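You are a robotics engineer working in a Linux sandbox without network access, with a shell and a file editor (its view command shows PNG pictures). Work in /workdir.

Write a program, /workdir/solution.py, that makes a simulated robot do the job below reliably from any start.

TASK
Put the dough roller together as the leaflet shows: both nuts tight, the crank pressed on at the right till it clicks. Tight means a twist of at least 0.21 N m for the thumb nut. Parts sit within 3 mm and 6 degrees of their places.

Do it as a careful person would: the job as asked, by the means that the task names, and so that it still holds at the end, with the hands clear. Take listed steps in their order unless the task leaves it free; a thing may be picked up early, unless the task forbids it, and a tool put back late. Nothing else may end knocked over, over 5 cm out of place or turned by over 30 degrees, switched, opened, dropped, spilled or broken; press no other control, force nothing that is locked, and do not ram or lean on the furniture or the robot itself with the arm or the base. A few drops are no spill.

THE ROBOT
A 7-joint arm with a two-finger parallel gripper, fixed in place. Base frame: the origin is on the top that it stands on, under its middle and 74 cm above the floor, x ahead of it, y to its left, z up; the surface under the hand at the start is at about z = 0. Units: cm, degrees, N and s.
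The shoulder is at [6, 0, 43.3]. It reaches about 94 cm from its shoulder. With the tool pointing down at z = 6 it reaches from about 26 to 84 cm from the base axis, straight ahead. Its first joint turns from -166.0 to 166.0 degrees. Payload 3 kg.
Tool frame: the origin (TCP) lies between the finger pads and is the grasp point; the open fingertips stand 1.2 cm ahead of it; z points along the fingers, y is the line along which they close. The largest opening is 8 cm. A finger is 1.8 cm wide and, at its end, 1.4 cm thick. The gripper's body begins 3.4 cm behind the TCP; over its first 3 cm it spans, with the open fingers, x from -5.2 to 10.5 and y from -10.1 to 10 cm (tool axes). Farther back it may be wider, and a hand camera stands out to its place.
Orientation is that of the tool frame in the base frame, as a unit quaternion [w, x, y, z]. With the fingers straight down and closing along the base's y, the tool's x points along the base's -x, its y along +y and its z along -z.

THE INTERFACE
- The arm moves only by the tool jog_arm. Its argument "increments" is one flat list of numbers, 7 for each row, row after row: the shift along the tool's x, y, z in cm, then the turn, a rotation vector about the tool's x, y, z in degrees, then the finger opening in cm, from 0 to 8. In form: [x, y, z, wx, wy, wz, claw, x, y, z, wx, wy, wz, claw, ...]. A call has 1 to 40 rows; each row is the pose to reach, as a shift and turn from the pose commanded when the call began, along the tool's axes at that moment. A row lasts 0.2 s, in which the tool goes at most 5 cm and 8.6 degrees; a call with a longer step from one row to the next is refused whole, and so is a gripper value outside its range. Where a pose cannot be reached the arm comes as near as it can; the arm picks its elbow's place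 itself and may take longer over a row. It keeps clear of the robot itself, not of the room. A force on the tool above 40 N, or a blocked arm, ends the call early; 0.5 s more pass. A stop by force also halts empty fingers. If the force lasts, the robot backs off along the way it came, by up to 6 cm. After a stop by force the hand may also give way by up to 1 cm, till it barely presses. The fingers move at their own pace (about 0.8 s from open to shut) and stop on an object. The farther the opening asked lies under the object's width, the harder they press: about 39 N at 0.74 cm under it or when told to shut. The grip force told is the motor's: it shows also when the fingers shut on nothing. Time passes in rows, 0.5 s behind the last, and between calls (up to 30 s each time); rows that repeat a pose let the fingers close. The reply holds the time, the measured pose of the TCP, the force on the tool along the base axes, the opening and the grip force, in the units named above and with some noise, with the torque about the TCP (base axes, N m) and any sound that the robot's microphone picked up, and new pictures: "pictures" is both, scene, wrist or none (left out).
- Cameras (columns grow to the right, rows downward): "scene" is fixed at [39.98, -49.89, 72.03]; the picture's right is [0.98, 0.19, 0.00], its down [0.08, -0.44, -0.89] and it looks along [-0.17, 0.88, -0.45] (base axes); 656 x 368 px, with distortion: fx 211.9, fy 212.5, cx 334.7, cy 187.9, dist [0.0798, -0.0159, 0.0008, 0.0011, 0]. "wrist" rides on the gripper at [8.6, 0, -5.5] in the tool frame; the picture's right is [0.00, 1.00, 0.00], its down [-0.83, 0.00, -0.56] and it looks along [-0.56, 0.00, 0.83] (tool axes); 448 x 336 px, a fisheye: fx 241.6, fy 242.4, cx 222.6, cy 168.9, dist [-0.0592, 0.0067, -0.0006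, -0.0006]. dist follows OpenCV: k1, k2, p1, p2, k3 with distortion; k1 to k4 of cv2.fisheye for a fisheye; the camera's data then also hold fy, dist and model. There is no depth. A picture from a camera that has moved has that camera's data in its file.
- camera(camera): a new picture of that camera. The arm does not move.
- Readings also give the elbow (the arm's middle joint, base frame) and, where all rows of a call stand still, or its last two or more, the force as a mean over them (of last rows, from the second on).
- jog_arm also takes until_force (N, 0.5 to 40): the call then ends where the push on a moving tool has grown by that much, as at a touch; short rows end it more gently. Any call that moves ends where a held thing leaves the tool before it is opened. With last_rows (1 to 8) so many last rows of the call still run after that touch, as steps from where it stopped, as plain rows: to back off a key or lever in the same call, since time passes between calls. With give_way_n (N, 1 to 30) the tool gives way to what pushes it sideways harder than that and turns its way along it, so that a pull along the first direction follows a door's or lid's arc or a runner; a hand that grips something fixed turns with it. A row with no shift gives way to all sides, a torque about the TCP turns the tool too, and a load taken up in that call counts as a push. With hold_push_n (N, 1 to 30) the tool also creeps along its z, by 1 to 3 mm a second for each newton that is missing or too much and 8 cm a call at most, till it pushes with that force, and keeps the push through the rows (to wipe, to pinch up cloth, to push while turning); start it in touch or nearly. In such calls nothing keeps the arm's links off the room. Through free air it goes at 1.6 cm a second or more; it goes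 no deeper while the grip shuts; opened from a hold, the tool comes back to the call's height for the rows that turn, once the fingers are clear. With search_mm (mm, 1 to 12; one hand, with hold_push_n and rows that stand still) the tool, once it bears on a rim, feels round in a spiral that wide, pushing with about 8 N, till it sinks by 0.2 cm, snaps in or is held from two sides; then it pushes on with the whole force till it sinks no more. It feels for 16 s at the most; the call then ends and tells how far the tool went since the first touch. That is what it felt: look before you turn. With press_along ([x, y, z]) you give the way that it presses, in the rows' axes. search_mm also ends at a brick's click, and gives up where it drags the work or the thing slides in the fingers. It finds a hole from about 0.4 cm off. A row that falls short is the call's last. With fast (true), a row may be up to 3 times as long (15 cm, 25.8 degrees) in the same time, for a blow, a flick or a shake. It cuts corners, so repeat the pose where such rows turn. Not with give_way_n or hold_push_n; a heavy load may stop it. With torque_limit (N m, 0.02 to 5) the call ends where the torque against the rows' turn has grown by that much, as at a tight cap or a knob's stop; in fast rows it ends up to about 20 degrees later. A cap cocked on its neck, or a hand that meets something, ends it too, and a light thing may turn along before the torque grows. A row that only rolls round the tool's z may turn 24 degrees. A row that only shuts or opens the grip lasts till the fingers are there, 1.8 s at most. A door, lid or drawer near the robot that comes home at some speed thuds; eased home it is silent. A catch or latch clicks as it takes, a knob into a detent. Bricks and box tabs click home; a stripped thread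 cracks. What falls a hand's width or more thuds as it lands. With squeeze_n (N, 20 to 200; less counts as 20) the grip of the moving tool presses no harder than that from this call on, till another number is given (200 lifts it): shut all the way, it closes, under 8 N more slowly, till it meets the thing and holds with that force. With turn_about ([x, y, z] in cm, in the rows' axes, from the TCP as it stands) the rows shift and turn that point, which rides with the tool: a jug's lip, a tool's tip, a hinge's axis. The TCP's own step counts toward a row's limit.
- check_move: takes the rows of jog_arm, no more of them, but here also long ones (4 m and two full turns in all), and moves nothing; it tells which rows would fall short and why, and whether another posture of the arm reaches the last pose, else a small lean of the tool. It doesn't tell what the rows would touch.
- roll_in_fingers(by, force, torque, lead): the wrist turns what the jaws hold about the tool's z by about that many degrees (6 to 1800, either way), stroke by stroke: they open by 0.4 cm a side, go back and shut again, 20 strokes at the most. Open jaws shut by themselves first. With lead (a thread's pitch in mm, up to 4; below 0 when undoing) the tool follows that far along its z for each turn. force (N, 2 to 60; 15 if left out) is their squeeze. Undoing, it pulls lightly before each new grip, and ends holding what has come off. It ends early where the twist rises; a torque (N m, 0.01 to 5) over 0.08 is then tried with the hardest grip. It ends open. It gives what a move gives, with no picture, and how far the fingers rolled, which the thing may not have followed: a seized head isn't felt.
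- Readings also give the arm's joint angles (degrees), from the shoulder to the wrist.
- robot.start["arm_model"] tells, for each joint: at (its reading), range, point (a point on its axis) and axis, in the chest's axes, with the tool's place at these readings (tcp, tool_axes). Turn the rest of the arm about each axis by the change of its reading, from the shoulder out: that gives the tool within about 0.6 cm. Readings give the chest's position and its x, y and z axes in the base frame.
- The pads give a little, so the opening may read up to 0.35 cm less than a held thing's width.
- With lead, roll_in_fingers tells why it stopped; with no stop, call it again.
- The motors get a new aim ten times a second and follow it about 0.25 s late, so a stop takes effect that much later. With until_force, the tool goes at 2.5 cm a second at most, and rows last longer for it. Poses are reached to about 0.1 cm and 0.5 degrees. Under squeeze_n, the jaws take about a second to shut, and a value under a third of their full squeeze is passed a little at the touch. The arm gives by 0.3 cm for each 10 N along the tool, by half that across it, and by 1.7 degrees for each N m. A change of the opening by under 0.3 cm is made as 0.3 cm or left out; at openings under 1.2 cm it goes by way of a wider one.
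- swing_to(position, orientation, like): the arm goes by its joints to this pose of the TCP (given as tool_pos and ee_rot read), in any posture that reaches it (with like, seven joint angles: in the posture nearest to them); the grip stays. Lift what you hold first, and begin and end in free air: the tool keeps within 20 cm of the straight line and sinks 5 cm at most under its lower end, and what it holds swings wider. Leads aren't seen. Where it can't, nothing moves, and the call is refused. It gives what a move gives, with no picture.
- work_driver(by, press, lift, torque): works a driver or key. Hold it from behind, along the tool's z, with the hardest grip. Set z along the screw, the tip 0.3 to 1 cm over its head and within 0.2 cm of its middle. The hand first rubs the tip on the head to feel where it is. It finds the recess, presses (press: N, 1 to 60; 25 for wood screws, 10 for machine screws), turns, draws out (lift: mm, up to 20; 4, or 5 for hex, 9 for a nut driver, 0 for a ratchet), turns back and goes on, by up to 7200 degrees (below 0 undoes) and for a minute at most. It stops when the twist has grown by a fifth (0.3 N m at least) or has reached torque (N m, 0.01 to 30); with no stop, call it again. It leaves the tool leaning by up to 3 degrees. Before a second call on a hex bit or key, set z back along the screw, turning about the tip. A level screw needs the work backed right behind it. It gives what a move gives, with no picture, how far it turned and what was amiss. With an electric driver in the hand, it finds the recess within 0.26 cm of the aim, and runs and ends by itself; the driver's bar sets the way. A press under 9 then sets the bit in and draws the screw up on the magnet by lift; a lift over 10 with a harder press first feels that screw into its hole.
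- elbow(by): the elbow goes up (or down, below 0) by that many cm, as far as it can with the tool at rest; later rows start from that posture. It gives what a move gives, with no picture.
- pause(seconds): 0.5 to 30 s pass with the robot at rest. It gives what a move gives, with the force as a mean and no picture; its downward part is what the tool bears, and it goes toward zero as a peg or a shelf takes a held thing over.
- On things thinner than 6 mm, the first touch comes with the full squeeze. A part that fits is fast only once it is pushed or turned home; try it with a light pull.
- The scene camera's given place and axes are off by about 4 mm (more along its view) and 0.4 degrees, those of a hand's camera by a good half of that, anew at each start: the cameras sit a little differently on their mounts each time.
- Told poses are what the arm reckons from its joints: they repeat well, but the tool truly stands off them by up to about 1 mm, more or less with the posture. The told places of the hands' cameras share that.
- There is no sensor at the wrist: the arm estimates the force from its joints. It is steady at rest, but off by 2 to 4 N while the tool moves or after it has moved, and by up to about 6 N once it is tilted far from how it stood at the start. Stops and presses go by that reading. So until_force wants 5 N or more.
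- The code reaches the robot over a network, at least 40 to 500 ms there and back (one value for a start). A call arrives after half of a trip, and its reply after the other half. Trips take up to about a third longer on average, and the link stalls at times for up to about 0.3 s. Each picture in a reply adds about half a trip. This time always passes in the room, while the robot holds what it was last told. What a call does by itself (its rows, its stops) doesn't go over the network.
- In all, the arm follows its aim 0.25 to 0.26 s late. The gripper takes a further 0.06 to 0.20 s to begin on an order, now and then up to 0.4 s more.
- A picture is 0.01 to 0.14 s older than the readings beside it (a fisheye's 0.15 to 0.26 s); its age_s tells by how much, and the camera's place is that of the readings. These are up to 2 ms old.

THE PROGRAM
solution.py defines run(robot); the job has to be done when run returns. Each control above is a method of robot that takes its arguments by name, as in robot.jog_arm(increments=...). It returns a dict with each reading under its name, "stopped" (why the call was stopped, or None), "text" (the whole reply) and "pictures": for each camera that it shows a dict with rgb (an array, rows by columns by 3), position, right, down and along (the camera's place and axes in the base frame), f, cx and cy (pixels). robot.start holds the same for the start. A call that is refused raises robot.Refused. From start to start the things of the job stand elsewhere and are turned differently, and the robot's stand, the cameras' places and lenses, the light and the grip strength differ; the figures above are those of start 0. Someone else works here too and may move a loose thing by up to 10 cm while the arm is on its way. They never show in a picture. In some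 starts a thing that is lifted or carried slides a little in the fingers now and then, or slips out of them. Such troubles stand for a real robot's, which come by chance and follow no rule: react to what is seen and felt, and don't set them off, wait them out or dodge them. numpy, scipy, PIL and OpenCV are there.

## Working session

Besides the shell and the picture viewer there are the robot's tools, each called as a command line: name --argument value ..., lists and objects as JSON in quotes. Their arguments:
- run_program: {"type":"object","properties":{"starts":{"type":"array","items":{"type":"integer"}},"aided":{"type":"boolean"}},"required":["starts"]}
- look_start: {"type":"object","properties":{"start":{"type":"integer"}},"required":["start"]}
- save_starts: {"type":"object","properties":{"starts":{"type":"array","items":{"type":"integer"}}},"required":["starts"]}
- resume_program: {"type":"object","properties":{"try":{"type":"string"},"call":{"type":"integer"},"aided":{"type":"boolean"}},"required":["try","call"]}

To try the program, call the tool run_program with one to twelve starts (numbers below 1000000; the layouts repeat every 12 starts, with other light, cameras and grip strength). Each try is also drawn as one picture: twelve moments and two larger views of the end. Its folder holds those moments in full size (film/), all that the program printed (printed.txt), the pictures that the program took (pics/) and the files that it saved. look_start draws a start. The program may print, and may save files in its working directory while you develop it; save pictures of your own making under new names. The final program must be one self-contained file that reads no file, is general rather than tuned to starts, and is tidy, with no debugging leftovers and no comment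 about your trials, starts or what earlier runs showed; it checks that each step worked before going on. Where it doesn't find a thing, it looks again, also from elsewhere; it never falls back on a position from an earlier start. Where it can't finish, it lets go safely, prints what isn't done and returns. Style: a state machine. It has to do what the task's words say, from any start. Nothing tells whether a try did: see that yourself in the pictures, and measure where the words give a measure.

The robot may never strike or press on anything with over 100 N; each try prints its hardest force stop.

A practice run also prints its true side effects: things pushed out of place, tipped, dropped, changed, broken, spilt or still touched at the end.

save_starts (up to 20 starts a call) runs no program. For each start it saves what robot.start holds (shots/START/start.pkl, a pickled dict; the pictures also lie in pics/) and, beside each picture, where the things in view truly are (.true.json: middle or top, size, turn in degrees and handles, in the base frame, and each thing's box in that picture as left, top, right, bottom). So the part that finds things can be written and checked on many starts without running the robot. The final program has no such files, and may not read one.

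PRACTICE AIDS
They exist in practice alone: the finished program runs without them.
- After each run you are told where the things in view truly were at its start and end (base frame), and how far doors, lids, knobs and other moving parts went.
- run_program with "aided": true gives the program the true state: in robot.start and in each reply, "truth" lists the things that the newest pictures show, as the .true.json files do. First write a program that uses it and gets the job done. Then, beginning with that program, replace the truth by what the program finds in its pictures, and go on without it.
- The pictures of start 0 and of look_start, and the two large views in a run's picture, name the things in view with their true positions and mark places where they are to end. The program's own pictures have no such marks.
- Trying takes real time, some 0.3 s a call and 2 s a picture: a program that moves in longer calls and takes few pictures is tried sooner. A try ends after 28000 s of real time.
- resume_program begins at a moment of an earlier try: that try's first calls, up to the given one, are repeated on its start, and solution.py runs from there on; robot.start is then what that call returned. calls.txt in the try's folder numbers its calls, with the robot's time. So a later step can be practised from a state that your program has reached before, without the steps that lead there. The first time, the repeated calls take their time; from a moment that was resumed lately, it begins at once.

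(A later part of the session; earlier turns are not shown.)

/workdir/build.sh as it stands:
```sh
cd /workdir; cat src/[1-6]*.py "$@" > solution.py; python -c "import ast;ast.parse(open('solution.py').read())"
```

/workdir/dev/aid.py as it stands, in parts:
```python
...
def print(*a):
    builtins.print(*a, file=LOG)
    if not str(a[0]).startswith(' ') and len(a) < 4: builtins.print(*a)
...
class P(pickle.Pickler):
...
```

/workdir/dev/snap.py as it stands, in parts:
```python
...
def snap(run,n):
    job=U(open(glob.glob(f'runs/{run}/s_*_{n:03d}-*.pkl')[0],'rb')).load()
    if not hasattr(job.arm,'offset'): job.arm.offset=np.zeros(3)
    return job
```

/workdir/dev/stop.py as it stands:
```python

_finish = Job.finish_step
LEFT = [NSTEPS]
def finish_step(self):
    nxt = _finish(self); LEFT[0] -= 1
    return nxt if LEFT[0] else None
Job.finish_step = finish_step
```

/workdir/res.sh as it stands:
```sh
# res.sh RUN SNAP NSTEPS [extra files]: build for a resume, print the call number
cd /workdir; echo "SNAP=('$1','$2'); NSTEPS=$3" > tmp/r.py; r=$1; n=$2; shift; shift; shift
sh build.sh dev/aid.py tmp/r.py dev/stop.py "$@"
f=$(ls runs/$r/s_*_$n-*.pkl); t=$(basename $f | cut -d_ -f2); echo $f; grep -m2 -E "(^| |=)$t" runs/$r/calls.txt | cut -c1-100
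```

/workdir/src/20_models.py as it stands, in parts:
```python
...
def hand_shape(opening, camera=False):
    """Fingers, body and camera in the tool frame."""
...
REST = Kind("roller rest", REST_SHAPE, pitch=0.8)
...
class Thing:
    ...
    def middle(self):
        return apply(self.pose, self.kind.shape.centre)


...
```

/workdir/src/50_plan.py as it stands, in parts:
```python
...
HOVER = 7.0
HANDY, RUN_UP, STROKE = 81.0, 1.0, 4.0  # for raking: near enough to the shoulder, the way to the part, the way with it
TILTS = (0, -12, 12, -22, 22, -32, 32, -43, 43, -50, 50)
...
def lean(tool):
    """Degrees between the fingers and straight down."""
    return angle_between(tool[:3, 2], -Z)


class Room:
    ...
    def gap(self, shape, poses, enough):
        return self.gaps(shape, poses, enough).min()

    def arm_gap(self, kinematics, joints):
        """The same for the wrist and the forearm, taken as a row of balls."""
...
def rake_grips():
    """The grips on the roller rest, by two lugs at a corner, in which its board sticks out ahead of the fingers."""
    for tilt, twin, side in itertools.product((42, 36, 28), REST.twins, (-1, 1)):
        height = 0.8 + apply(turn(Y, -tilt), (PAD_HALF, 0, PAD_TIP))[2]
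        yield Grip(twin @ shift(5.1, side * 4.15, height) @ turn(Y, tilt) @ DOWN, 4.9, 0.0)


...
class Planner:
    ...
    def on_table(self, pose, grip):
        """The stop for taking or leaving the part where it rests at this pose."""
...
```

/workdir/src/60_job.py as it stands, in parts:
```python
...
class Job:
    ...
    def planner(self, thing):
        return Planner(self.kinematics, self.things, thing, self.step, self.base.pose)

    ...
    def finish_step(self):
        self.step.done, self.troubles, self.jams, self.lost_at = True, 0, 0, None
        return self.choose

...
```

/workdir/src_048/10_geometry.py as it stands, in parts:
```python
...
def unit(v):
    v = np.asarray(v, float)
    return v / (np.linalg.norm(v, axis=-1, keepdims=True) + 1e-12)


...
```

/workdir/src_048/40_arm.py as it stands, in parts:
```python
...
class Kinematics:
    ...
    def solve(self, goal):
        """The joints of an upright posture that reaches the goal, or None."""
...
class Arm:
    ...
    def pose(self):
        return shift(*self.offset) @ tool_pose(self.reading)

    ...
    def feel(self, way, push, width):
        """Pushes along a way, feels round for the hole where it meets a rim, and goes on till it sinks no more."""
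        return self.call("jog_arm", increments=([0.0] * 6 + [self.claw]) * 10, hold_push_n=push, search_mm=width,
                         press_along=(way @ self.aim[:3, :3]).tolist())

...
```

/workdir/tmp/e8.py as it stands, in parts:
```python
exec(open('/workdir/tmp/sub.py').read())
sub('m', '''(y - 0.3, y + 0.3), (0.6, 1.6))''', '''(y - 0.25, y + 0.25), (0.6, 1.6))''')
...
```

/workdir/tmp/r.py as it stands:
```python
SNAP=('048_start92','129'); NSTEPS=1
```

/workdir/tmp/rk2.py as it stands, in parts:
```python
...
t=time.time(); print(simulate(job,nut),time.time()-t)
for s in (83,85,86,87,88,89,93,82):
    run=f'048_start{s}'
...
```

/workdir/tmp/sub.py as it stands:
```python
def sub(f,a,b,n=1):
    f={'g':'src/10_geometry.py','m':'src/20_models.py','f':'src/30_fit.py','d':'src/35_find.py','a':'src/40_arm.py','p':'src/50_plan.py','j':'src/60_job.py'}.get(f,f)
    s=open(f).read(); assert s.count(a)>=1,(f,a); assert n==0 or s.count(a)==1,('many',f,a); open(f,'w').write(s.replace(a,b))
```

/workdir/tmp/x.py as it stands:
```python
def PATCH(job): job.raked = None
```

```bash
cd /workdir && cat > tmp/rk4.py <<'EOF'
exec(open('dev/snap.py').read())
for s in range(82,94):
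    run=f'048_start{s}'
    n=sorted(int(os.path.basename(f).split('_')[2][:3]) for f in glob.glob(f'runs/{run}/s_*finish_step.pkl'))[-1]
    job=snap(run,n); rest=[t for t in job.things if t.kind is REST]
    if not rest: print(s,'no rest'); continue
    rest=rest[0]; P=job.planner(rest); row=[]
    for g in rake_grips():
        tool=rest.pose@g.pose; q=job.kinematics.solve(tool)
        r='OK' if P.on_table(rest.pose,g) else 'room' if P.room.gap(hand_shape(5.9,True),[tool],.35)<.35 else 'ik' if q is None else 'arm%.0f'%P.room.arm_gap(job.kinematics,q) if P.room.arm_gap(job.kinematics,q)<.5 else 'way'
        row.append('%d%s%s:%s'%(round(lean(g.pose)),'o' if (tool[:3,2]@unit(rest.middle-(6,0,0)))>0 else 'i','+' if g.pose[0,3]*g.pose[1,3]>0 else '-',r))
    print(s,rest.middle[:2].round(),' '.join(row))
EOF
python tmp/rk4.py
```

```text
82 [ 27. -10.] 42i-:room 42i+:room 42o-:room 42o+:room 36i-:arm0 36i+:room 36o-:room 36o+:room 28i-:OK 28i+:OK 28o-:ik 28o+:room
83 [28. 11.] 42i-:room 42i+:room 42o-:room 42o+:room 36i-:room 36i+:room 36o-:room 36o+:room 28i-:room 28i+:room 28o-:room 28o+:room
84 [23. 21.] 42i-:room 42i+:room 42o-:room 42o+:room 36i-:room 36i+:room 36o-:room 36o+:room 28i-:OK 28i+:room 28o-:room 28o+:room
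85 [ 32. -16.] 42i-:room 42i+:OK 42o-:ik 42o+:room 36i-:room 36i+:OK 36o-:ik 36o+:ik 28i-:room 28i+:OK 28o-:ik 28o+:ik
86 [28. -9.] 42i-:arm-0 42i+:room 42o-:room 42o+:room 36i-:OK 36i+:arm0 36o-:ik 36o+:room 28i-:OK 28i+:OK 28o-:ik 28o+:room
87 [ 25. -11.] 42i-:room 42i+:OK 42o-:room 42o+:room 36i-:arm-0 36i+:OK 36o-:room 36o+:room 28i-:OK 28i+:OK 28o-:room 28o+:room
88 [29. -8.] 42i-:arm-0 42i+:room 42o-:room 42o+:room 36i-:OK 36i+:room 36o-:room 36o+:room 28i-:OK 28i+:room 28o-:ik 28o+:room
89 [25. 10.] 42i-:room 42i+:OK 42o-:room 42o+:room 36i-:arm-0 36i+:OK 36o-:room 36o+:room 28i-:OK 28i+:OK 28o-:room 28o+:room
90 [29. -9.] 42i-:room 42i+:room 42o-:room 42o+:room 36i-:room 36i+:OK 36o-:ik 36o+:room 28i-:OK 28i+:OK 28o-:ik 28o+:room
91 [26. -9.] 42o-:room 42o+:room 42i-:room 42i+:room 36o-:room 36o+:room 36i-:OK 36i+:OK 28o-:room 28o+:room 28i-:OK 28i+:OK
92 [ 26. -10.] 42i-:OK 42i+:arm-1 42o-:ik 42o+:room 36i-:OK 36i+:OK 36o-:arm-5 36o+:room 28i-:OK 28i+:OK 28o-:ik 28o+:room
93 [ 5. 30.] 42i-:room 42i+:room 42o-:room 42o+:room 36i-:room 36i+:room 36o-:room 36o+:room 28i-:room 28i+:room 28o-:room 28o+:room
```

```bash
cd /workdir && cat > tmp/e9.py <<'EOF'
exec(open('/workdir/tmp/sub.py').read())
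sub('p', '''itertools.product((42, 36, 28), REST.twins''', '''itertools.product((42, 35, 28, 21, 14, 7), REST.twins''')
EOF
python tmp/e9.py; python tmp/rk4.py | sed 's/[0-9]*o[+-]:[a-z0-9-]* \?//g'; sed -i 's/for s in (83,85,86,87,88,89,93,82)/for s in (83,84,85,90,91,93)/' tmp/rk2.py; timeout 570 python tmp/rk2.py
```

```text
82 [ 27. -10.] 42i-:room 42i+:room 35i-:OK 35i+:room 28i-:OK 28i+:OK 21i-:OK 21i+:OK 14i-:OK 14i+:OK 7i-:OK 7i+:OK 
83 [28. 11.] 42i-:room 42i+:room 35i-:room 35i+:room 28i-:room 28i+:room 21i-:OK 21i+:room 14i-:OK 14i+:room 7i-:OK 7i+:room 
84 [23. 21.] 42i-:room 42i+:room 35i-:room 35i+:room 28i-:OK 28i+:room 21i-:OK 21i+:OK 14i-:OK 14i+:OK 7i-:OK 7i+:OK 
85 [ 32. -16.] 42i-:room 42i+:OK 35i-:room 35i+:OK 28i-:room 28i+:OK 21i-:room 21i+:OK 14i-:OK 14i+:OK 7i-:OK 7i+:OK 
86 [28. -9.] 42i-:arm-0 42i+:room 35i-:OK 35i+:OK 28i-:OK 28i+:OK 21i-:OK 21i+:OK 14i-:OK 14i+:OK 7i-:OK 7i+:OK 
87 [ 25. -11.] 42i-:room 42i+:OK 35i-:arm0 35i+:OK 28i-:OK 28i+:OK 21i-:OK 21i+:OK 14i-:OK 14i+:OK 7i-:OK 7i+:OK 
88 [29. -8.] 42i-:arm-0 42i+:room 35i-:OK 35i+:room 28i-:OK 28i+:room 21i-:OK 21i+:room 14i-:OK 14i+:room 7i-:OK 7i+:room 
89 [25. 10.] 42i-:room 42i+:OK 35i-:arm0 35i+:OK 28i-:OK 28i+:OK 21i-:OK 21i+:OK 14i-:OK 14i+:OK 7i-:OK 7i+:OK 
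90 [29. -9.] 42i-:room 42i+:room 35i-:room 35i+:OK 28i-:OK 28i+:OK 21i-:OK 21i+:OK 14i-:OK 14i+:OK 7i-:OK 7i+:OK 
91 [26. -9.] 42i-:room 42i+:room 35i-:OK 35i+:OK 28i-:OK 28i+:OK 21i-:OK 21i+:OK 14i-:OK 14i+:OK 7i-:OK 7i+:OK
92 [ 26. -10.] 42i-:OK 42i+:arm-1 35i-:OK 35i+:OK 28i-:OK 28i+:OK 21i-:OK 21i+:OK 14i-:OK 14i+:OK 7i-:OK 7i+:OK 
93 [ 5. 30.] 42i-:room 42i+:room 35i-:room 35i+:room 28i-:room 28i+:room 21i-:OK 21i+:room 14i-:OK 14i+:room 7i-:OK 7i+:room 
['clear [ 29. -52.]', (42, -1, [73, 73, 73, 57, 57, 45, 45], np.float64(78.9)), 'OK'] 1.365551233291626
83 83 88.5 0 6 ['clear [ 72. -10.]', (28, -1, [73, 73, 73, 57, 45], np.float64(80.4)), 'OK'] 1
83 83 90 -3 5 ['clear [ 72. -10.]', (28, -1, [79, 79, 73, 73, 73, 57, 45], np.float64(80.5)), 'OK'] 2
83 83 90 3 5 ['clear [ 72. -10.]', (28, -1, [79, 79, 73, 73, 73, 57, 45], np.float64(80.5)), 'OK'] 2
83 83 92 0 3 ['clear [ 72. -10.]', 'stuck r92.0'] 1
84 78 88.5 0 3 [(35, -1, [73, 73, 57, 45, 45], np.float64(78.7)), 'OK'] 1
84 78 90 -3 1 [(35, -1, [73, 73, 73, 57, 45, 45], np.float64(79.1)), 'OK'] 1
84 78 90 3 2 [(35, -1, [73], np.float64(88.9)), (28, 1, [66, 66, 57, 45], np.float64(80.9)), 'OK'] 2
84 78 92 0 0 [(35, -1, [79, 79, 73], np.float64(89.6)), (28, 1, [73, 66, 57, 57, 45], np.float64(79.9)), 'OK'] 2
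85 81 88.5 0 11 ['clear [ 21. -34.]', (42, 1, [57, 57, 45, 45], np.float64(78.7)), 'OK'] 1
85 81 90 -3 10 ['clear [ 21. -34.]', (42, 1, [66, 66], np.float64(86.9)), (35, 1, [57], np.float64(84.8)), 'OK'] 1
85 81 90 3 9 ['clear [ 21. -34.]', (42, 1, [66, 57, 57, 45, 45], np.float64(78.7)), 'OK'] 1
85 81 92 0 7 ['clear [ 21. -34.]', (42, 1, [79, 73, 73], np.float64(89.1)), 'stuck r89.1'] 2
90 80 88.5 0 8 ['clear [ 29. -52.]', (35, 1, [66], np.float64(86.9)), (28, -1, [73, 57, 45], np.float64(81.0)), 'OK'] 1
90 80 90 -3 3 ['clear [ 29. -52.]', (28, -1, [79, 79, 73, 73, 73, 57, 45], np.float64(80.5)), 'OK'] 2
90 80 90 3 8 ['clear [ 29. -52.]', (35, 1, [66, 66], np.float64(86.9)), (28, -1, [73, 57, 45], np.float64(80.9)), 'OK'] 1
90 80 92 0 6 ['clear [ 29. -52.]', 'stuck r92.0'] 2
91 80 88.5 0 9 ['clear [ 29. -52.]', (35, -1, [73, 73, 57, 45, 45], np.float64(78.7)), 'OK'] 1
91 80 90 -3 7 ['clear [ 29. -52.]', (35, -1, [73, 73, 73, 57, 45, 45], np.float64(79.1)), 'OK'] 1
91 80 90 3 7 ['clear [ 29. -52.]', (35, -1, [73, 73, 73, 57, 45, 45], np.float64(79.1)), 'OK'] 1
91 80 92 0 6 ['clear [ 29. -52.]', (35, -1, [79, 79, 73, 73, 73, 73, 57], np.float64(84.2)), 'OK'] 2
93 83 88.5 0 13 ['clear [51. 38.]', (21, -1, [73, 73, 73, 73, 73, 66, 45], np.float64(78.8)), 'OK'] 2
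93 83 90 -3 10 ['clear [51. 38.]', (21, -1, [79, 79, 73, 73, 73, 73, 73, 66, 45], np.float64(78.9)), 'OK'] 2
93 83 90 3 10 ['clear [51. 38.]', (21, -1, [79, 79, 73, 73, 73, 73, 73], np.float64(83.2)), 'OK'] 2
93 83 92 0 9 ['clear [51. 38.]', 'stuck r92.0'] 1
```

```bash
cd /workdir && sh res.sh 048_start92 129 5 tmp/x.py
```

```text
runs/048_start92/s_913.5_129-choose.pkl
384 913.5 s jog_arm
```

resume_program --try "048_start92" --call 384

```text
start 92: the program ran to its end; ended at 1454 s after 158 calls; force stops 0; side effects: none; picture: runs/050_start92/film.png
truly, at the start (base frame, cm): roller base middle [40.9, -36.3, 6.5], turned -41.0 degrees; bearing block middle [29.3, -24.7, 1.9], turned -16.0 degrees; bearing block middle [16.3, -26.7, 1.9], turned -57.0 degrees; bearing block middle [49.2, -53.2, 1.9], turned -42.0 degrees; bearing block middle [45.1, -64.1, 1.9], turned -47.0 degrees; plain roller middle [22.5, -10.9, 2.3], turned 18.0 degrees; drive roller middle [30.6, -9.3, 2.3], turned -162.0 degrees; dough shelf middle [19.9, -42.8, 3.1], turned -44.0 degrees; top block middle [56.9, -31.6, 0.8], turned -31.0 degrees; dough shelf middle [37.8, -55.0, 3.1], turned -26.0 degrees; top block middle [56.7, -40.9, 0.8], turned -74.0 degrees; tie bar middle [72.7, -44.2, 0.4], turned -42.0 degrees; thumb nut middle [62.3, -62.3, 0.8], turned -36.0 degrees; thumb nut middle [56.8, -53.1, 0.8], turned -7.0 degrees; roller crank middle [49.2, -70.3, 1.1], turned 42.0 degrees; roller rest middle [26.4, -9.6, 0.8], turned -72.0 degrees
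truly, at the end (base frame, cm): roller base middle [40.9, -36.3, 6.5], turned -41.0 degrees; bearing block middle [47.1, -41.6, 6.9], turned -41.0 degrees; bearing block middle [47.1, -41.6, 3.2], turned -42.0 degrees; bearing block middle [34.8, -31.0, 6.9], turned -41.0 degrees; bearing block middle [34.8, -31.0, 3.2], turned -41.0 degrees; plain roller middle [40.9, -36.4, 4.4], turned 49.0 degrees; drive roller middle [41.6, -36.9, 8.1], turned -131.0 degrees; dough shelf middle [37.9, -39.9, 4.5], turned -41.0 degrees; top block middle [47.0, -41.6, 9.6], turned 139.0 degrees; dough shelf middle [44.1, -32.8, 4.5], turned -41.0 degrees; top block middle [34.8, -31.0, 9.6], turned -41.0 degrees; tie bar middle [42.2, -34.9, 10.8], turned 139.0 degrees; thumb nut middle [36.0, -29.6, 12.0], turned 154.0 degrees; thumb nut middle [48.3, -40.1, 12.0], turned 25.0 degrees; roller crank middle [50.2, -44.4, 5.3], turned -131.0 degrees; roller leaflet middle [61.3, -10.9, 13.3], turned -47.0 degrees
resuming /workdir/runs/048_start92/s_913.5_129-choose.pkl
The dough roller is put together: both nuts are tight and the crank has clicked on.
```

```bash
cd /workdir && grep -v "   held" runs/050_start92/log.txt | cut -c1-150 | head -70; grep -n "stopped\|changed" runs/050_start92/moves.txt | cut -c1-200 | head
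```

```text
resuming /workdir/runs/048_start92/s_913.5_129-choose.pkl
left thumb nut STG askew 0>0 to [ 29. -52.] r86 w 2.16 [2.   0.   0.61] lean 22 cam+1 short 0.0 cost 1.0 2.0 0.4
    look 89 t=951
    locate crank sup 0.54 seen 116 [ 0.06  0.02 -0.   -0.   -0.   -0.54] match 0.44
    width 2.08 2.16 36.3
    look 90 t=962
    moved [ 0.05  0.   -0.07  0.23  0.19  0.05]
    look 91 t=970
    moved [ 0.01  0.02 -0.03  0.03  0.12  0.09]
    look 92 t=980
    locate crank sup 0.50 seen 113 [-0.06  0.04 -0.    0.   -0.    0.62] match 0.49
left thumb nut STG askew 0>0 to [ 26. -10.] r28 w 4.9 [ 5.1  -4.15  2.29] lean 42 cam+1 short 0.0 cost 0.0 0.3 0.3
    look 93 t=1020
    locate roller rest sup 0.28 seen 148 [0.07 0.   0.   0.   0.   0.08] match 0.47
    width 4.74 4.9 35.8
    look 94 t=1028
    moved [-0.   -0.09 -0.04 -0.18 -0.08 -0.06]
    swept [ 69.39 -65.66   0.8 ] [0.61 0.79 0.  ]
    look 95 t=1048
    locate thumb nut sup 0.82 seen 58 [ 0.22 -0.15  0.   -0.   -0.    0.  ] match 0.78
    flips thumb nut [23.68  0.79]
    swept [ 71.55 -62.31   0.8 ] [0.48 0.87 0.  ]
    look 96 t=1058
    locate thumb nut sup 0.86 seen 57 [-0.07 -0.04  0.   -0.   -0.   -0.  ] match 0.78
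    flips thumb nut [25.7   2.79]
    swept [ 73.26 -58.77   0.8 ] [0.45 0.89 0.  ]
    look 97 t=1069
    locate thumb nut sup 0.84 seen 58 [-0.03 -0.03  0.   -0.   -0.    0.  ] match 0.77
    flips thumb nut [24.68  5.05]
    swept [ 74.87 -55.15   0.8 ] [0.41 0.91 0.  ]
    look 98 t=1080
    locate thumb nut sup 0.81 seen 58 [-0.01 -0.04  0.    0.    0.    0.  ] match 0.74
    flips thumb nut [24.21 -2.24]
    split swing [ -61.8   63.1   23.1   72.7  -18.4   23.9 -195.3] [-52.24  63.57   7.58  63.81  32.55  31.92 110.65]
    split swing [ -61.8   63.1   23.1   72.7  -18.4   23.9 -195.3] [-57.02  63.34  15.34  68.26   7.08  27.91 -42.33]
    split swing [-56.8  63.1  14.9  68.3   7.8  28.1 -43. ] [-52.24  63.57   7.58  63.81  32.55  31.92 110.65]
    swept [ 75.26 -51.22   0.8 ] [0.1 1.  0. ]
    look 99 t=1107
    locate thumb nut sup 0.84 seen 58 [ 0.09 -0.    0.    0.   -0.   -0.  ] match 0.65
    flips thumb nut [24.34  0.55]
    swept [ 75.59 -47.22   0.8 ] [0.06 1.   0.  ]
    look 100 t=1118
    locate thumb nut sup 0.88 seen 62 [-0.07  0.02  0.    0.   -0.    0.  ] match 0.67
    flips thumb nut [30.92  4.08]
    swept [ 74.77 -43.27   0.8 ] [-0.19  0.98  0.  ]
    look 101 t=1128
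    locate thumb nut sup 0.89 seen 60 [-0.08  0.04  0.    0.   -0.    0.  ] match 0.74
    flips thumb nut [28.08  3.24]
    swept [ 73.81 -39.34   0.8 ] [-0.22  0.98  0.  ]
    look 102 t=1139
    locate thumb nut sup 0.91 seen 61 [-0.06  0.02  0.    0.   -0.    0.  ] match 0.74
    flips thumb nut [29.56 -1.94]
    look 103 t=1150
    moved [ 0.07 -0.01  0.17  0.22 -0.21 -0.23]
    look 104 t=1159
    locate roller rest sup 0.30 seen 149 [-0.02 -0.    0.    0.    0.   -0.13] match 0.48
left thumb nut fin r84 w 2.92 [ 0.   -0.    1.61] lean 12 cam+1 short 0.0 cost 0.5 0.0 0.0
    look 105 t=1172
    locate thumb nut sup 0.86 seen 52 [-0.06  0.02  0.    0.   -0.   -0.  ] match 0.73
    flips thumb nut [22.24  2.46]
    width 2.88 2.92 36.0
    look 106 t=1182
    moved [ 0.02  0.04 -0.07 -0.01 -0.2  -0.  ]
    look 107 t=1191
    moved [ 0.03  0.   -0.04  0.02 -0.11  0.  ]
    base  sup 0.80 seen 326 [ 0.02 -0.01  0.05  0.   -0.   -0.03] 
    insert True [0.02 0.02 0.03] [ 0.2  1.2 -0.3]
    look 108 t=1199
    verify thumb nut sup 0.92 seen 69 [-0.04  0.02  0.04  0.   -0.08  0.  ] match 0.84
    look 109 t=1204
13:397 t=975.8 jog_arm {'until_force': 6} [ 30.99 -50.61   1.74] F [-0.5  0.9  0.8] T [ 0.03 -0.07  0.01] w 2.08 36.0  stopped in row 26: the force on the tool changed by as much as was asked; the com
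74:458 t=1155.4 jog_arm {'until_force': 6} [ 24.22 -15.95   2.51] F [-0.1 -1.6  0. ] T [ 0.19 -0.04  0.13] w 4.74 36.0  stopped in row 25: the force on the tool changed by as much as was asked; the co
92:476 t=1194.7 jog_arm {'until_force': 7} [ 36.08 -29.58  13.58] F [ 0.2  1.2 -0.3] T [-0.05 -0.04  0.15] w 2.88 35.6  stopped in row 10: the force on the tool changed by as much as was asked; the co
138:522 t=1434.2 jog_arm {'until_force': 7} [ 49.78 -44.23   8.46] F [ 2.2 -1.4 -0.9] T [ 0.25 -0.04  0.13] w 2.08 36.5 snap stopped in row 22: the force on the tool changed by as much as was asked; t
```

View /workdir/runs/050_start92/film.png

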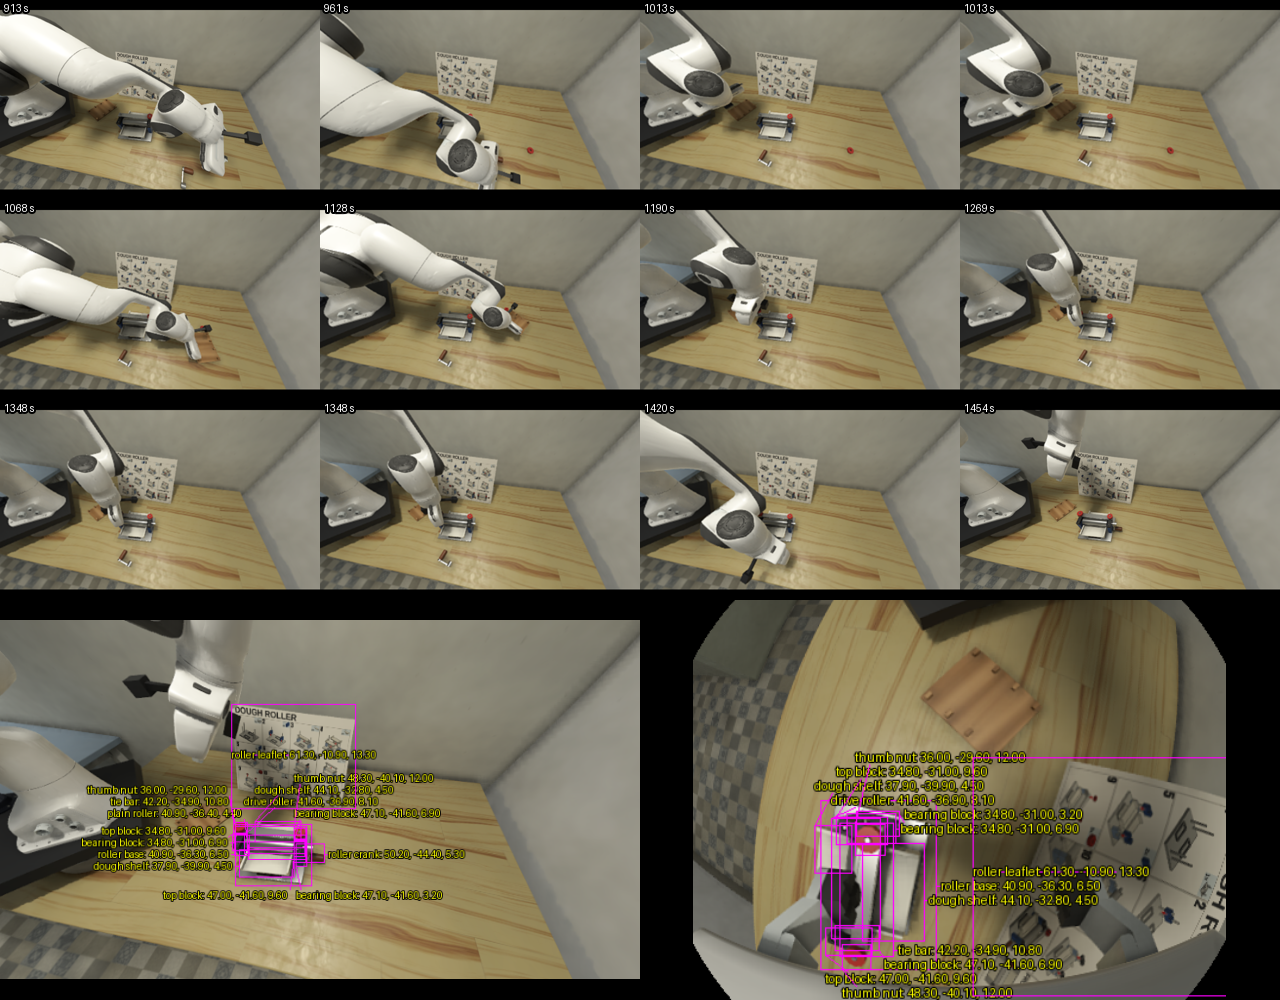

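```bash
cd /workdir && cat > tmp/e10.py <<'EOF'
exec(open('/workdir/tmp/sub.py').read())
sub('p', '''HANDY, RUN_UP, STROKE = 81.0, 1.0, 4.0''', '''HANDY, RUN_UP, STROKE = 83.5, 1.0, 4.0''')
sub('a', '''hold_push_n=push, search_mm=width,
                         press_along=(way @ self.aim[:3, :3]).tolist())''', '''hold_push_n=push, search_mm=width,
                         press_along=(way @ self.aim[:3, :3]).tolist(), until_force=16)''')
EOF
python tmp/e10.py; ls runs/048_start85/ | grep "s_15"; grep -h "search_mm" runs/04[58]_*/moves.txt | sed 's/{.*}//' | cut -c1-330
```

```text
s_151.4_016-align.pkl
s_153.4_017-insert.pkl
51 t=121.8 jog_arm  [ 44.78 -40.04   6.59] F [-3.6  0.7  1.5] T [-0.04 -0.14 -0.1 ] w 1.72 30.5  
71 t=177.6 jog_arm  [44.12 -0.99  6.96] F [-1.5  1.6  9.3] T [-0.18 -0.18  0.07] w 1.78 29.9  
265 t=613.4 jog_arm  [59.71  5.36 13.38] F [0.  0.1 1.4] T [-0.12 -0.03  0.2 ] w 2.89 29.4  stopped in row 10: it sank and bears again, or is held from two sides; the commanded pose is now the measured one
71 t=169.9 jog_arm  [40.47 15.3   6.55] F [0.6 0.3 1.3] T [-0.11 -0.06 -0.08] w 5.76 35.5  
222 t=485.0 jog_arm  [55.94 14.61 10.24] F [-0.7  1.2  1.1] T [-0.18 -0.24 -0.02] w 5.78 36.0  stopped in row 10: it sank and bears again, or is held from two sides; the commanded pose is now the measured one
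244 t=528.1 jog_arm  [39.74 15.36 10.39] F [ 1.8 -1.3  0.4] T [ 0.17  0.01 -0.32] w 5.78 36.3  stopped in row 10: it sank and bears again, or is held from two sides; the commanded pose is now the measured one
286 t=630.4 jog_arm  [56.01 16.61 13.47] F [-0.5 -1.4  0.7] T [ 0.09 -0.04 -0.17] w 2.85 36.0  stopped in row 10: it sank and bears again, or is held from two sides; the commanded pose is now the measured one
71 t=158.7 jog_arm  [ 33.55 -33.42   6.87] F [ 1.  -0.5  0.3] T [-0.11  0.08  0.08] w 1.75 31.4  stopped in row 10: it sank and bears again, or is held from two sides; the commanded pose is now the measured one
187 t=391.2 jog_arm  [ 45.63 -44.57   7.85] F [ 1.6 -1.9 -1. ] T [0.33 0.33 0.19] w 5.77 31.2  stopped in row 10: it sank and bears again, or is held from two sides; the commanded pose is now the measured one
247 t=515.7 jog_arm  [ 45.69 -44.45  10.33] F [-2.1  0.3 -0.3] T [-0.17 -0.12  0.  ] w 5.77 31.3  stopped in row 10: it sank and bears again, or is held from two sides; the commanded pose is now the measured one
269 t=558.5 jog_arm  [ 35.07 -32.27  10.27] F [-0.5  0.2  0.4] T [-0.02  0.   -0.03] w 5.77 31.0  stopped in row 10: it sank and bears again, or is held from two sides; the commanded pose is now the measured one
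311 t=647.5 jog_arm  [ 47.07 -43.27  13.48] F [-0.9  0.   1.4] T [-0.03 -0.06  0.09] w 2.9 31.4  stopped in row 10: it sank and bears again, or is held from two sides; the commanded pose is now the measured one
51 t=118.6 jog_arm  [ 42.95 -42.73   6.31] F [ 3.4 -4.7  2. ] T [0.11 0.33 0.13] w 1.76 41.0  
207 t=470.8 jog_arm  [ 44.75 -42.02  10.29] F [1.5 0.  0.9] T [-0.1   0.01  0.12] w 5.77 40.9  stopped in row 10: it sank and bears again, or is held from two sides; the commanded pose is now the measured one
229 t=520.0 jog_arm  [ 37.94 -27.4   10.57] F [-0.6  0.6  2. ] T [-0.11 -0.08 -0.02] w 5.76 41.3  stopped in row 10: it sank and bears again, or is held from two sides; the commanded pose is now the measured one
237 t=494.3 jog_arm  [ 33.48 -31.09  10.25] F [-0.1  3.9 -1.1] T [-0.41  0.11 -0.04] w 5.77 36.0  stopped in row 10: it sank and bears again, or is held from two sides; the commanded pose is now the measured one
279 t=587.7 jog_arm  [ 49.14 -35.41  13.63] F [-1.8  2.  -0.4] T [-0.35 -0.3  -0.02] w 2.85 35.9  stopped in row 10: it sank and bears again, or is held from two sides; the commanded pose is now the measured one
206 t=463.9 jog_arm  [ 46.75 -43.01  10.43] F [0.7 0.8 1.6] T [-0.08 -0.12  0.17] w 5.77 32.1  stopped in row 10: it sank and bears again, or is held from two sides; the commanded pose is now the measured one
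319 t=905.3 jog_arm  [ 40.32 -27.93  13.63] F [1.  0.4 0. ] T [-0.11  0.05  0.34] w 2.89 32.7  stopped in row 10: it sank and bears again, or is held from two sides; the commanded pose is now the measured one
51 t=129.8 jog_arm  [61.11  5.26  6.59] F [ 0.   0.1 -1.7] T [0.01 0.2  0.  ] w 1.73 35.1  
222 t=531.1 jog_arm  [60.    7.51 10.33] F [1.  0.3 0.4] T [-0.12  0.17  0.05] w 5.78 35.3  stopped in row 10: it sank and bears again, or is held from two sides; the commanded pose is now the measured one
301 t=664.8 jog_arm  [ 48.9  -36.93  13.59] F [ 0.1 -0.3  0.8] T [0.17 0.13 0.11] w 2.9 37.8  stopped in row 10: it sank and bears again, or is held from two sides; the commanded pose is now the measured one
362 t=975.2 jog_arm  [ 37.1  -25.66  14.02] F [1.7 0.2 1.3] T [-0.02  0.22  0.09] w 2.87 37.9  stopped in row 10: it sank and bears again, or is held from two sides; the commanded pose is now the measured one
51 t=114.3 jog_arm  [ 45.6  -41.01   6.8 ] F [0.7 0.9 1.5] T [ 0.07 -0.14  0.06] w 1.74 43.0  stopped in row 10: it sank and bears again, or is held from two sides; the commanded pose is now the measured one
245 t=515.8 jog_arm  [ 47.03 -39.48  10.42] F [-0.3  0.2 -0.8] T [ 0.01 -0.2   0.15] w 5.76 42.7  stopped in row 10: it sank and bears again, or is held from two sides; the commanded pose is now the measured one
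306 t=636.5 jog_arm  [ 48.35 -38.16  13.42] F [-1.3 -1.2  0.1] T [ 0.17 -0.31  0.09] w 2.92 42.7  stopped in row 10: it sank and bears again, or is held from two sides; the commanded pose is now the measured one
180 t=396.8 jog_arm  [ 34.82 -31.04   9.57] F [-0.3 -0.9  4.3] T [-0.03 -0.21 -0.02] w 5.79 34.8  stopped in row 10: it sank and bears again, or is held from two sides; the commanded pose is now the measured one
221 t=479.5 jog_arm  [ 48.24 -40.2   10.63] F [-2.5 -1.1  1.8] T [-0.16 -0.23 -0.07] w 1.73 35.6  stopped in row 10: it sank and bears again, or is held from two sides; the commanded pose is now the measured one
330 t=873.2 jog_arm  [ 36.06 -29.53  13.94] F [-0.5 -1.8  1.1] T [ 0.03 -0.11 -0.04] w 2.83 35.0  stopped in row 10: it sank and bears again, or is held from two sides; the commanded pose is now the measured one
51 t=111.8 jog_arm  [33.52 47.96  6.95] F [-0.8  1.  -1.6] T [ 0.16 -0.18  0.09] w 1.74 37.5  stopped in row 10: the force on the tool passed its limit at 40 N (the readings are from after the stop); the commanded pose is now the measured one
206 t=458.4 jog_arm  [31.54 48.71 10.27] F [ 4.7 -3.   7.3] T [0.03 0.03 0.01] w 5.78 38.0  
71 t=186.0 jog_arm  [ 33.73 -28.23   6.88] F [-2.3  0.5 10.1] T [ 0.17 -0.18  0.17] w 1.74 36.1  
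204 t=456.0 jog_arm  [59.91  3.44 10.3 ] F [0.8 0.5 0.3] T [ 0.09 -0.07 -0.06] w 5.78 32.2  stopped in row 10: it sank and bears again, or is held from two sides; the commanded pose is now the measured one
228 t=509.9 jog_arm  [43.89  1.05 10.27] F [-0.7 -0.4 -1.7] T [ 0.15 -0.19 -0.09] w 5.78 31.7  stopped in row 10: it sank and bears again, or is held from two sides; the commanded pose is now the measured one
305 t=664.0 jog_arm  [59.58  5.38 13.43] F [ 0.1  0.5 -1. ] T [ 0.03  0.01 -0.03] w 2.89 32.3  stopped in row 10: it sank and bears again, or is held from two sides; the commanded pose is now the measured one
202 t=444.8 jog_arm  [56.05 14.45  8.71] F [ 0.8 -2.2  1.4] T [ 0.22 -0.15 -0.21] w 5.77 37.9  
262 t=586.9 jog_arm  [56.09 14.54 10.3 ] F [-1.1  3.8  5.8] T [-0.33 -0.04 -0.07] w 5.77 38.3  
331 t=731.5 jog_arm  [39.78 15.34 10.3 ] F [-3.2  0.2  3.2] T [ 0.09 -0.31  0.15] w 5.77 38.1  stopped in row 10: it sank and bears again, or is held from two sides; the commanded pose is now the measured one
71 t=168.7 jog_arm  [ 33.68 -33.51   6.89] F [-2.2  2.8  0.8] T [-0.33 -0.24 -0.11] w 1.76 27.9  stopped in row 10: the force on the tool passed its limit at 40 N (the readings are from after the stop); the commanded pose is now the measured one
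266 t=583.0 jog_arm  [ 47.13 -43.26  13.44] F [ 0.1  0.4 -0.9] T [-0.08 -0.01  0.25] w 2.91 27.9  stopped in row 10: it sank and bears again, or is held from two sides; the commanded pose is now the measured one
148 t=322.2 jog_arm  [ 44.7  -42.02   9.59] F [0.  0.  1.5] T [-0.04 -0.01  0.03] w 5.79 35.9  stopped in row 10: it sank and bears again, or is held from two sides; the commanded pose is now the measured one
70 t=172.4 jog_arm  [ 32.7  -32.76   6.88] F [0.4 1.7 8.3] T [-0.15  0.17  0.26] w 1.75 30.8  
183 t=423.3 jog_arm  [ 33.48 -31.19   7.84] F [-0.8 -0.2  5.9] T [ 0.12 -0.13  0.  ] w 5.78 31.3  
243 t=544.9 jog_arm  [ 33.44 -31.13  10.31] F [0.6 0.9 2.2] T [-0.14  0.24  0.12] w 5.78 31.0  stopped in row 10: it sank and bears again, or is held from two sides; the commanded pose is now the measured one
285 t=640.0 jog_arm  [ 49.13 -35.42  13.59] F [-1.1 -0.1  1.3] T [ 0.04 -0.07  0.36] w 2.85 31.0  stopped in row 10: it sank and bears again, or is held from two sides; the commanded pose is now the measured one
71 t=197.2 jog_arm  [ 36.73 -29.91   7.45] F [ 0.2  0.6 -1.4] T [-0.27  0.09  0.12] w 1.77 30.3  
169 t=432.3 jog_arm  [ 38.45 -28.95   9.57] F [0.5 1.  0.8] T [-0.17  0.07  0.2 ] w 5.77 29.6  stopped in row 10: it sank and bears again, or is held from two sides; the commanded pose is now the measured one
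210 t=527.3 jog_arm  [ 46.67 -42.87  10.45] F [0.8 0.1 0.6] T [0.04 0.36 0.07] w 5.77 30.1  stopped in row 10: it sank and bears again, or is held from two sides; the commanded pose is now the measured one
232 t=576.4 jog_arm  [ 38.45 -28.91  10.44] F [ 0.  -0.3  1.1] T [ 0.01  0.19 -0.01] w 5.77 29.9  stopped in row 10: it sank and bears again, or is held from two sides; the commanded pose is now the measured one
274 t=673.4 jog_arm  [ 48.31 -42.06  13.61] F [-0.3  1.7 -0.3] T [-0.24 -0.16  0.17] w 2.91 29.7  stopped in row 10: it sank and bears again, or is held from two sides; the commanded pose is now the measured one
163 t=371.4 jog_arm  [59.08  9.02  9.41] F [-2.9  2.   1.6] T [-0.18 -0.35 -0.06] w 1.75 39.2  stopped in row 10: it sank and bears again, or is held from two sides; the commanded pose is now the measured one
329 t=867.1 jog_arm  [44.72  1.42 13.78] F [-1.   0.6  0.7] T [-0.01 -0.13  0.04] w 2.84 39.0  stopped in row 10: it sank and bears again, or is held from two sides; the commanded pose is now the measured one
51 t=121.5 jog_arm  [ 47.44 -38.27   7.67] F [ 3.5 -2.2  3.4] T [-0.15  0.09  0.37] w 5.78 31.3  
311 t=790.1 jog_arm  [ 37.12 -25.66  13.71] F [ 0.2 -1.1  1.3] T [ 0.22 -0.03  0.22] w 2.83 31.0  stopped in row 10: it sank and bears again, or is held from two sides; the commanded pose is now the measured one
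51 t=122.7 jog_arm  [ 45.67 -40.86   6.81] F [-0.6 -1.6 -0.1] T [ 0.15 -0.01  0.04] w 1.76 36.2  stopped in row 10: the force on the tool passed its limit at 40 N (the readings are from after the stop); the commanded pose is now the measured one
207 t=466.2 jog_arm  [ 47.06 -39.51  10.27] F [-0.3 -0.9  1.2] T [0.27 0.06 0.1 ] w 5.78 35.9  stopped in row 10: it sank and bears again, or is held from two sides; the commanded pose is now the measured one
315 t=837.9 jog_arm  [ 36.7  -26.79  13.6 ] F [ 1.6 -1.1  0.5] T [0.18 0.13 0.14] w 2.83 35.7  stopped in row 10: it sank and bears again, or is held from two sides; the commanded pose is now the measured one
281 t=573.6 jog_arm  [ 36.08 -29.49  10.62] F [-1.7  1.4  1.4] T [-0.11 -0.16  0.38] w 1.73 36.4  stopped in row 10: it sank and bears again, or is held from two sides; the commanded pose is now the measured one
203 t=473.4 jog_arm  [31.75 48.76 10.34] F [ 1.7 -2.1  0. ] T [0.2  0.12 0.16] w 5.77 40.1  stopped in row 10: it sank and bears again, or is held from two sides; the commanded pose is now the measured one
264 t=608.7 jog_arm  [29.89 49.28 13.41] F [ 1.4 -1.3  0.8] T [0.12 0.13 0.29] w 2.9 40.3  stopped in row 10: it sank and bears again, or is held from two sides; the commanded pose is now the measured one
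```

```bash
cd /workdir && cat res.sh && cat build.sh && cat tmp/x.py && grep -n "until_force" src/*.py
```

```text
# res.sh RUN SNAP NSTEPS [extra files]: build for a resume, print the call number
cd /workdir; echo "SNAP=('$1','$2'); NSTEPS=$3" > tmp/r.py; r=$1; n=$2; shift; shift; shift
sh build.sh dev/aid.py tmp/r.py dev/stop.py "$@"
f=$(ls runs/$r/s_*_$n-*.pkl); t=$(basename $f | cut -d_ -f2); echo $f; grep -m2 -E "(^| |=)$t" runs/$r/calls.txt | cut -c1-100
cd /workdir; cat src/[1-6]*.py "$@" > solution.py; python -c "import ast;ast.parse(open('solution.py').read())"
def PATCH(job): job.raked = None
src/40_arm.py:156:                         press_along=(way @ self.aim[:3, :3]).tolist(), until_force=16)
src/60_job.py:150:        self.must(arm.through(down, pace=0.5, until_force=10))
src/60_job.py:364:        arm.through([shift(*self.take.out * 0.15) @ tool, tool, raised(tool, -0.5)], pace=0.3, until_force=6)
src/60_job.py:378:        self.must(arm.through([shift(*out * 0.8) @ tool, tool], pace=0.4, until_force=8))
src/60_job.py:393:        self.must(arm.through(corners, pace=0.5, until_force=14))
src/60_job.py:408:            self.must(arm.go(tool, pace=0.3, until_force=8))
src/60_job.py:410:            self.must(arm.through([raised(tool, STROKE + RUN_UP, way), raised(tool, STROKE, way)], pace=0.3, until_force=12))
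src/60_job.py:441:        arm.through([shift(*leave.out * 0.8) @ tool, tool, raised(tool, -0.2)], pace=0.3, until_force=6)
src/60_job.py:461:            self.must(self.arm.go(before, pace=0.3, until_force=10))
src/60_job.py:475:            arm.go(raised(arm.aim, (short or -0.3) - self.left()), pace=0.25, until_force=7)
src/60_job.py:500:            arm.go(raised(arm.aim, -0.1 - 0.04 * force - self.left(), way), pace=0.12, until_force=force)
src/60_job.py:587:            self.must(arm.go(tool, claw=4.5, pace=0.4, until_force=8))
src/60_job.py:626:        arm.go(raised(arm.aim, 3.0) if self.way_out is None else self.way_out, pace=0.5, until_force=15)
src/60_job.py:640:                self.arm.go(raised(self.arm.aim, 1.3 - self.arm.aim[2, 3]), pace=0.4, until_force=6)
src/60_job.py:648:        self.arm.go(raised(self.arm.aim, max(28 - self.arm.aim[2, 3], 0)), pace=0.5, until_force=10)
```

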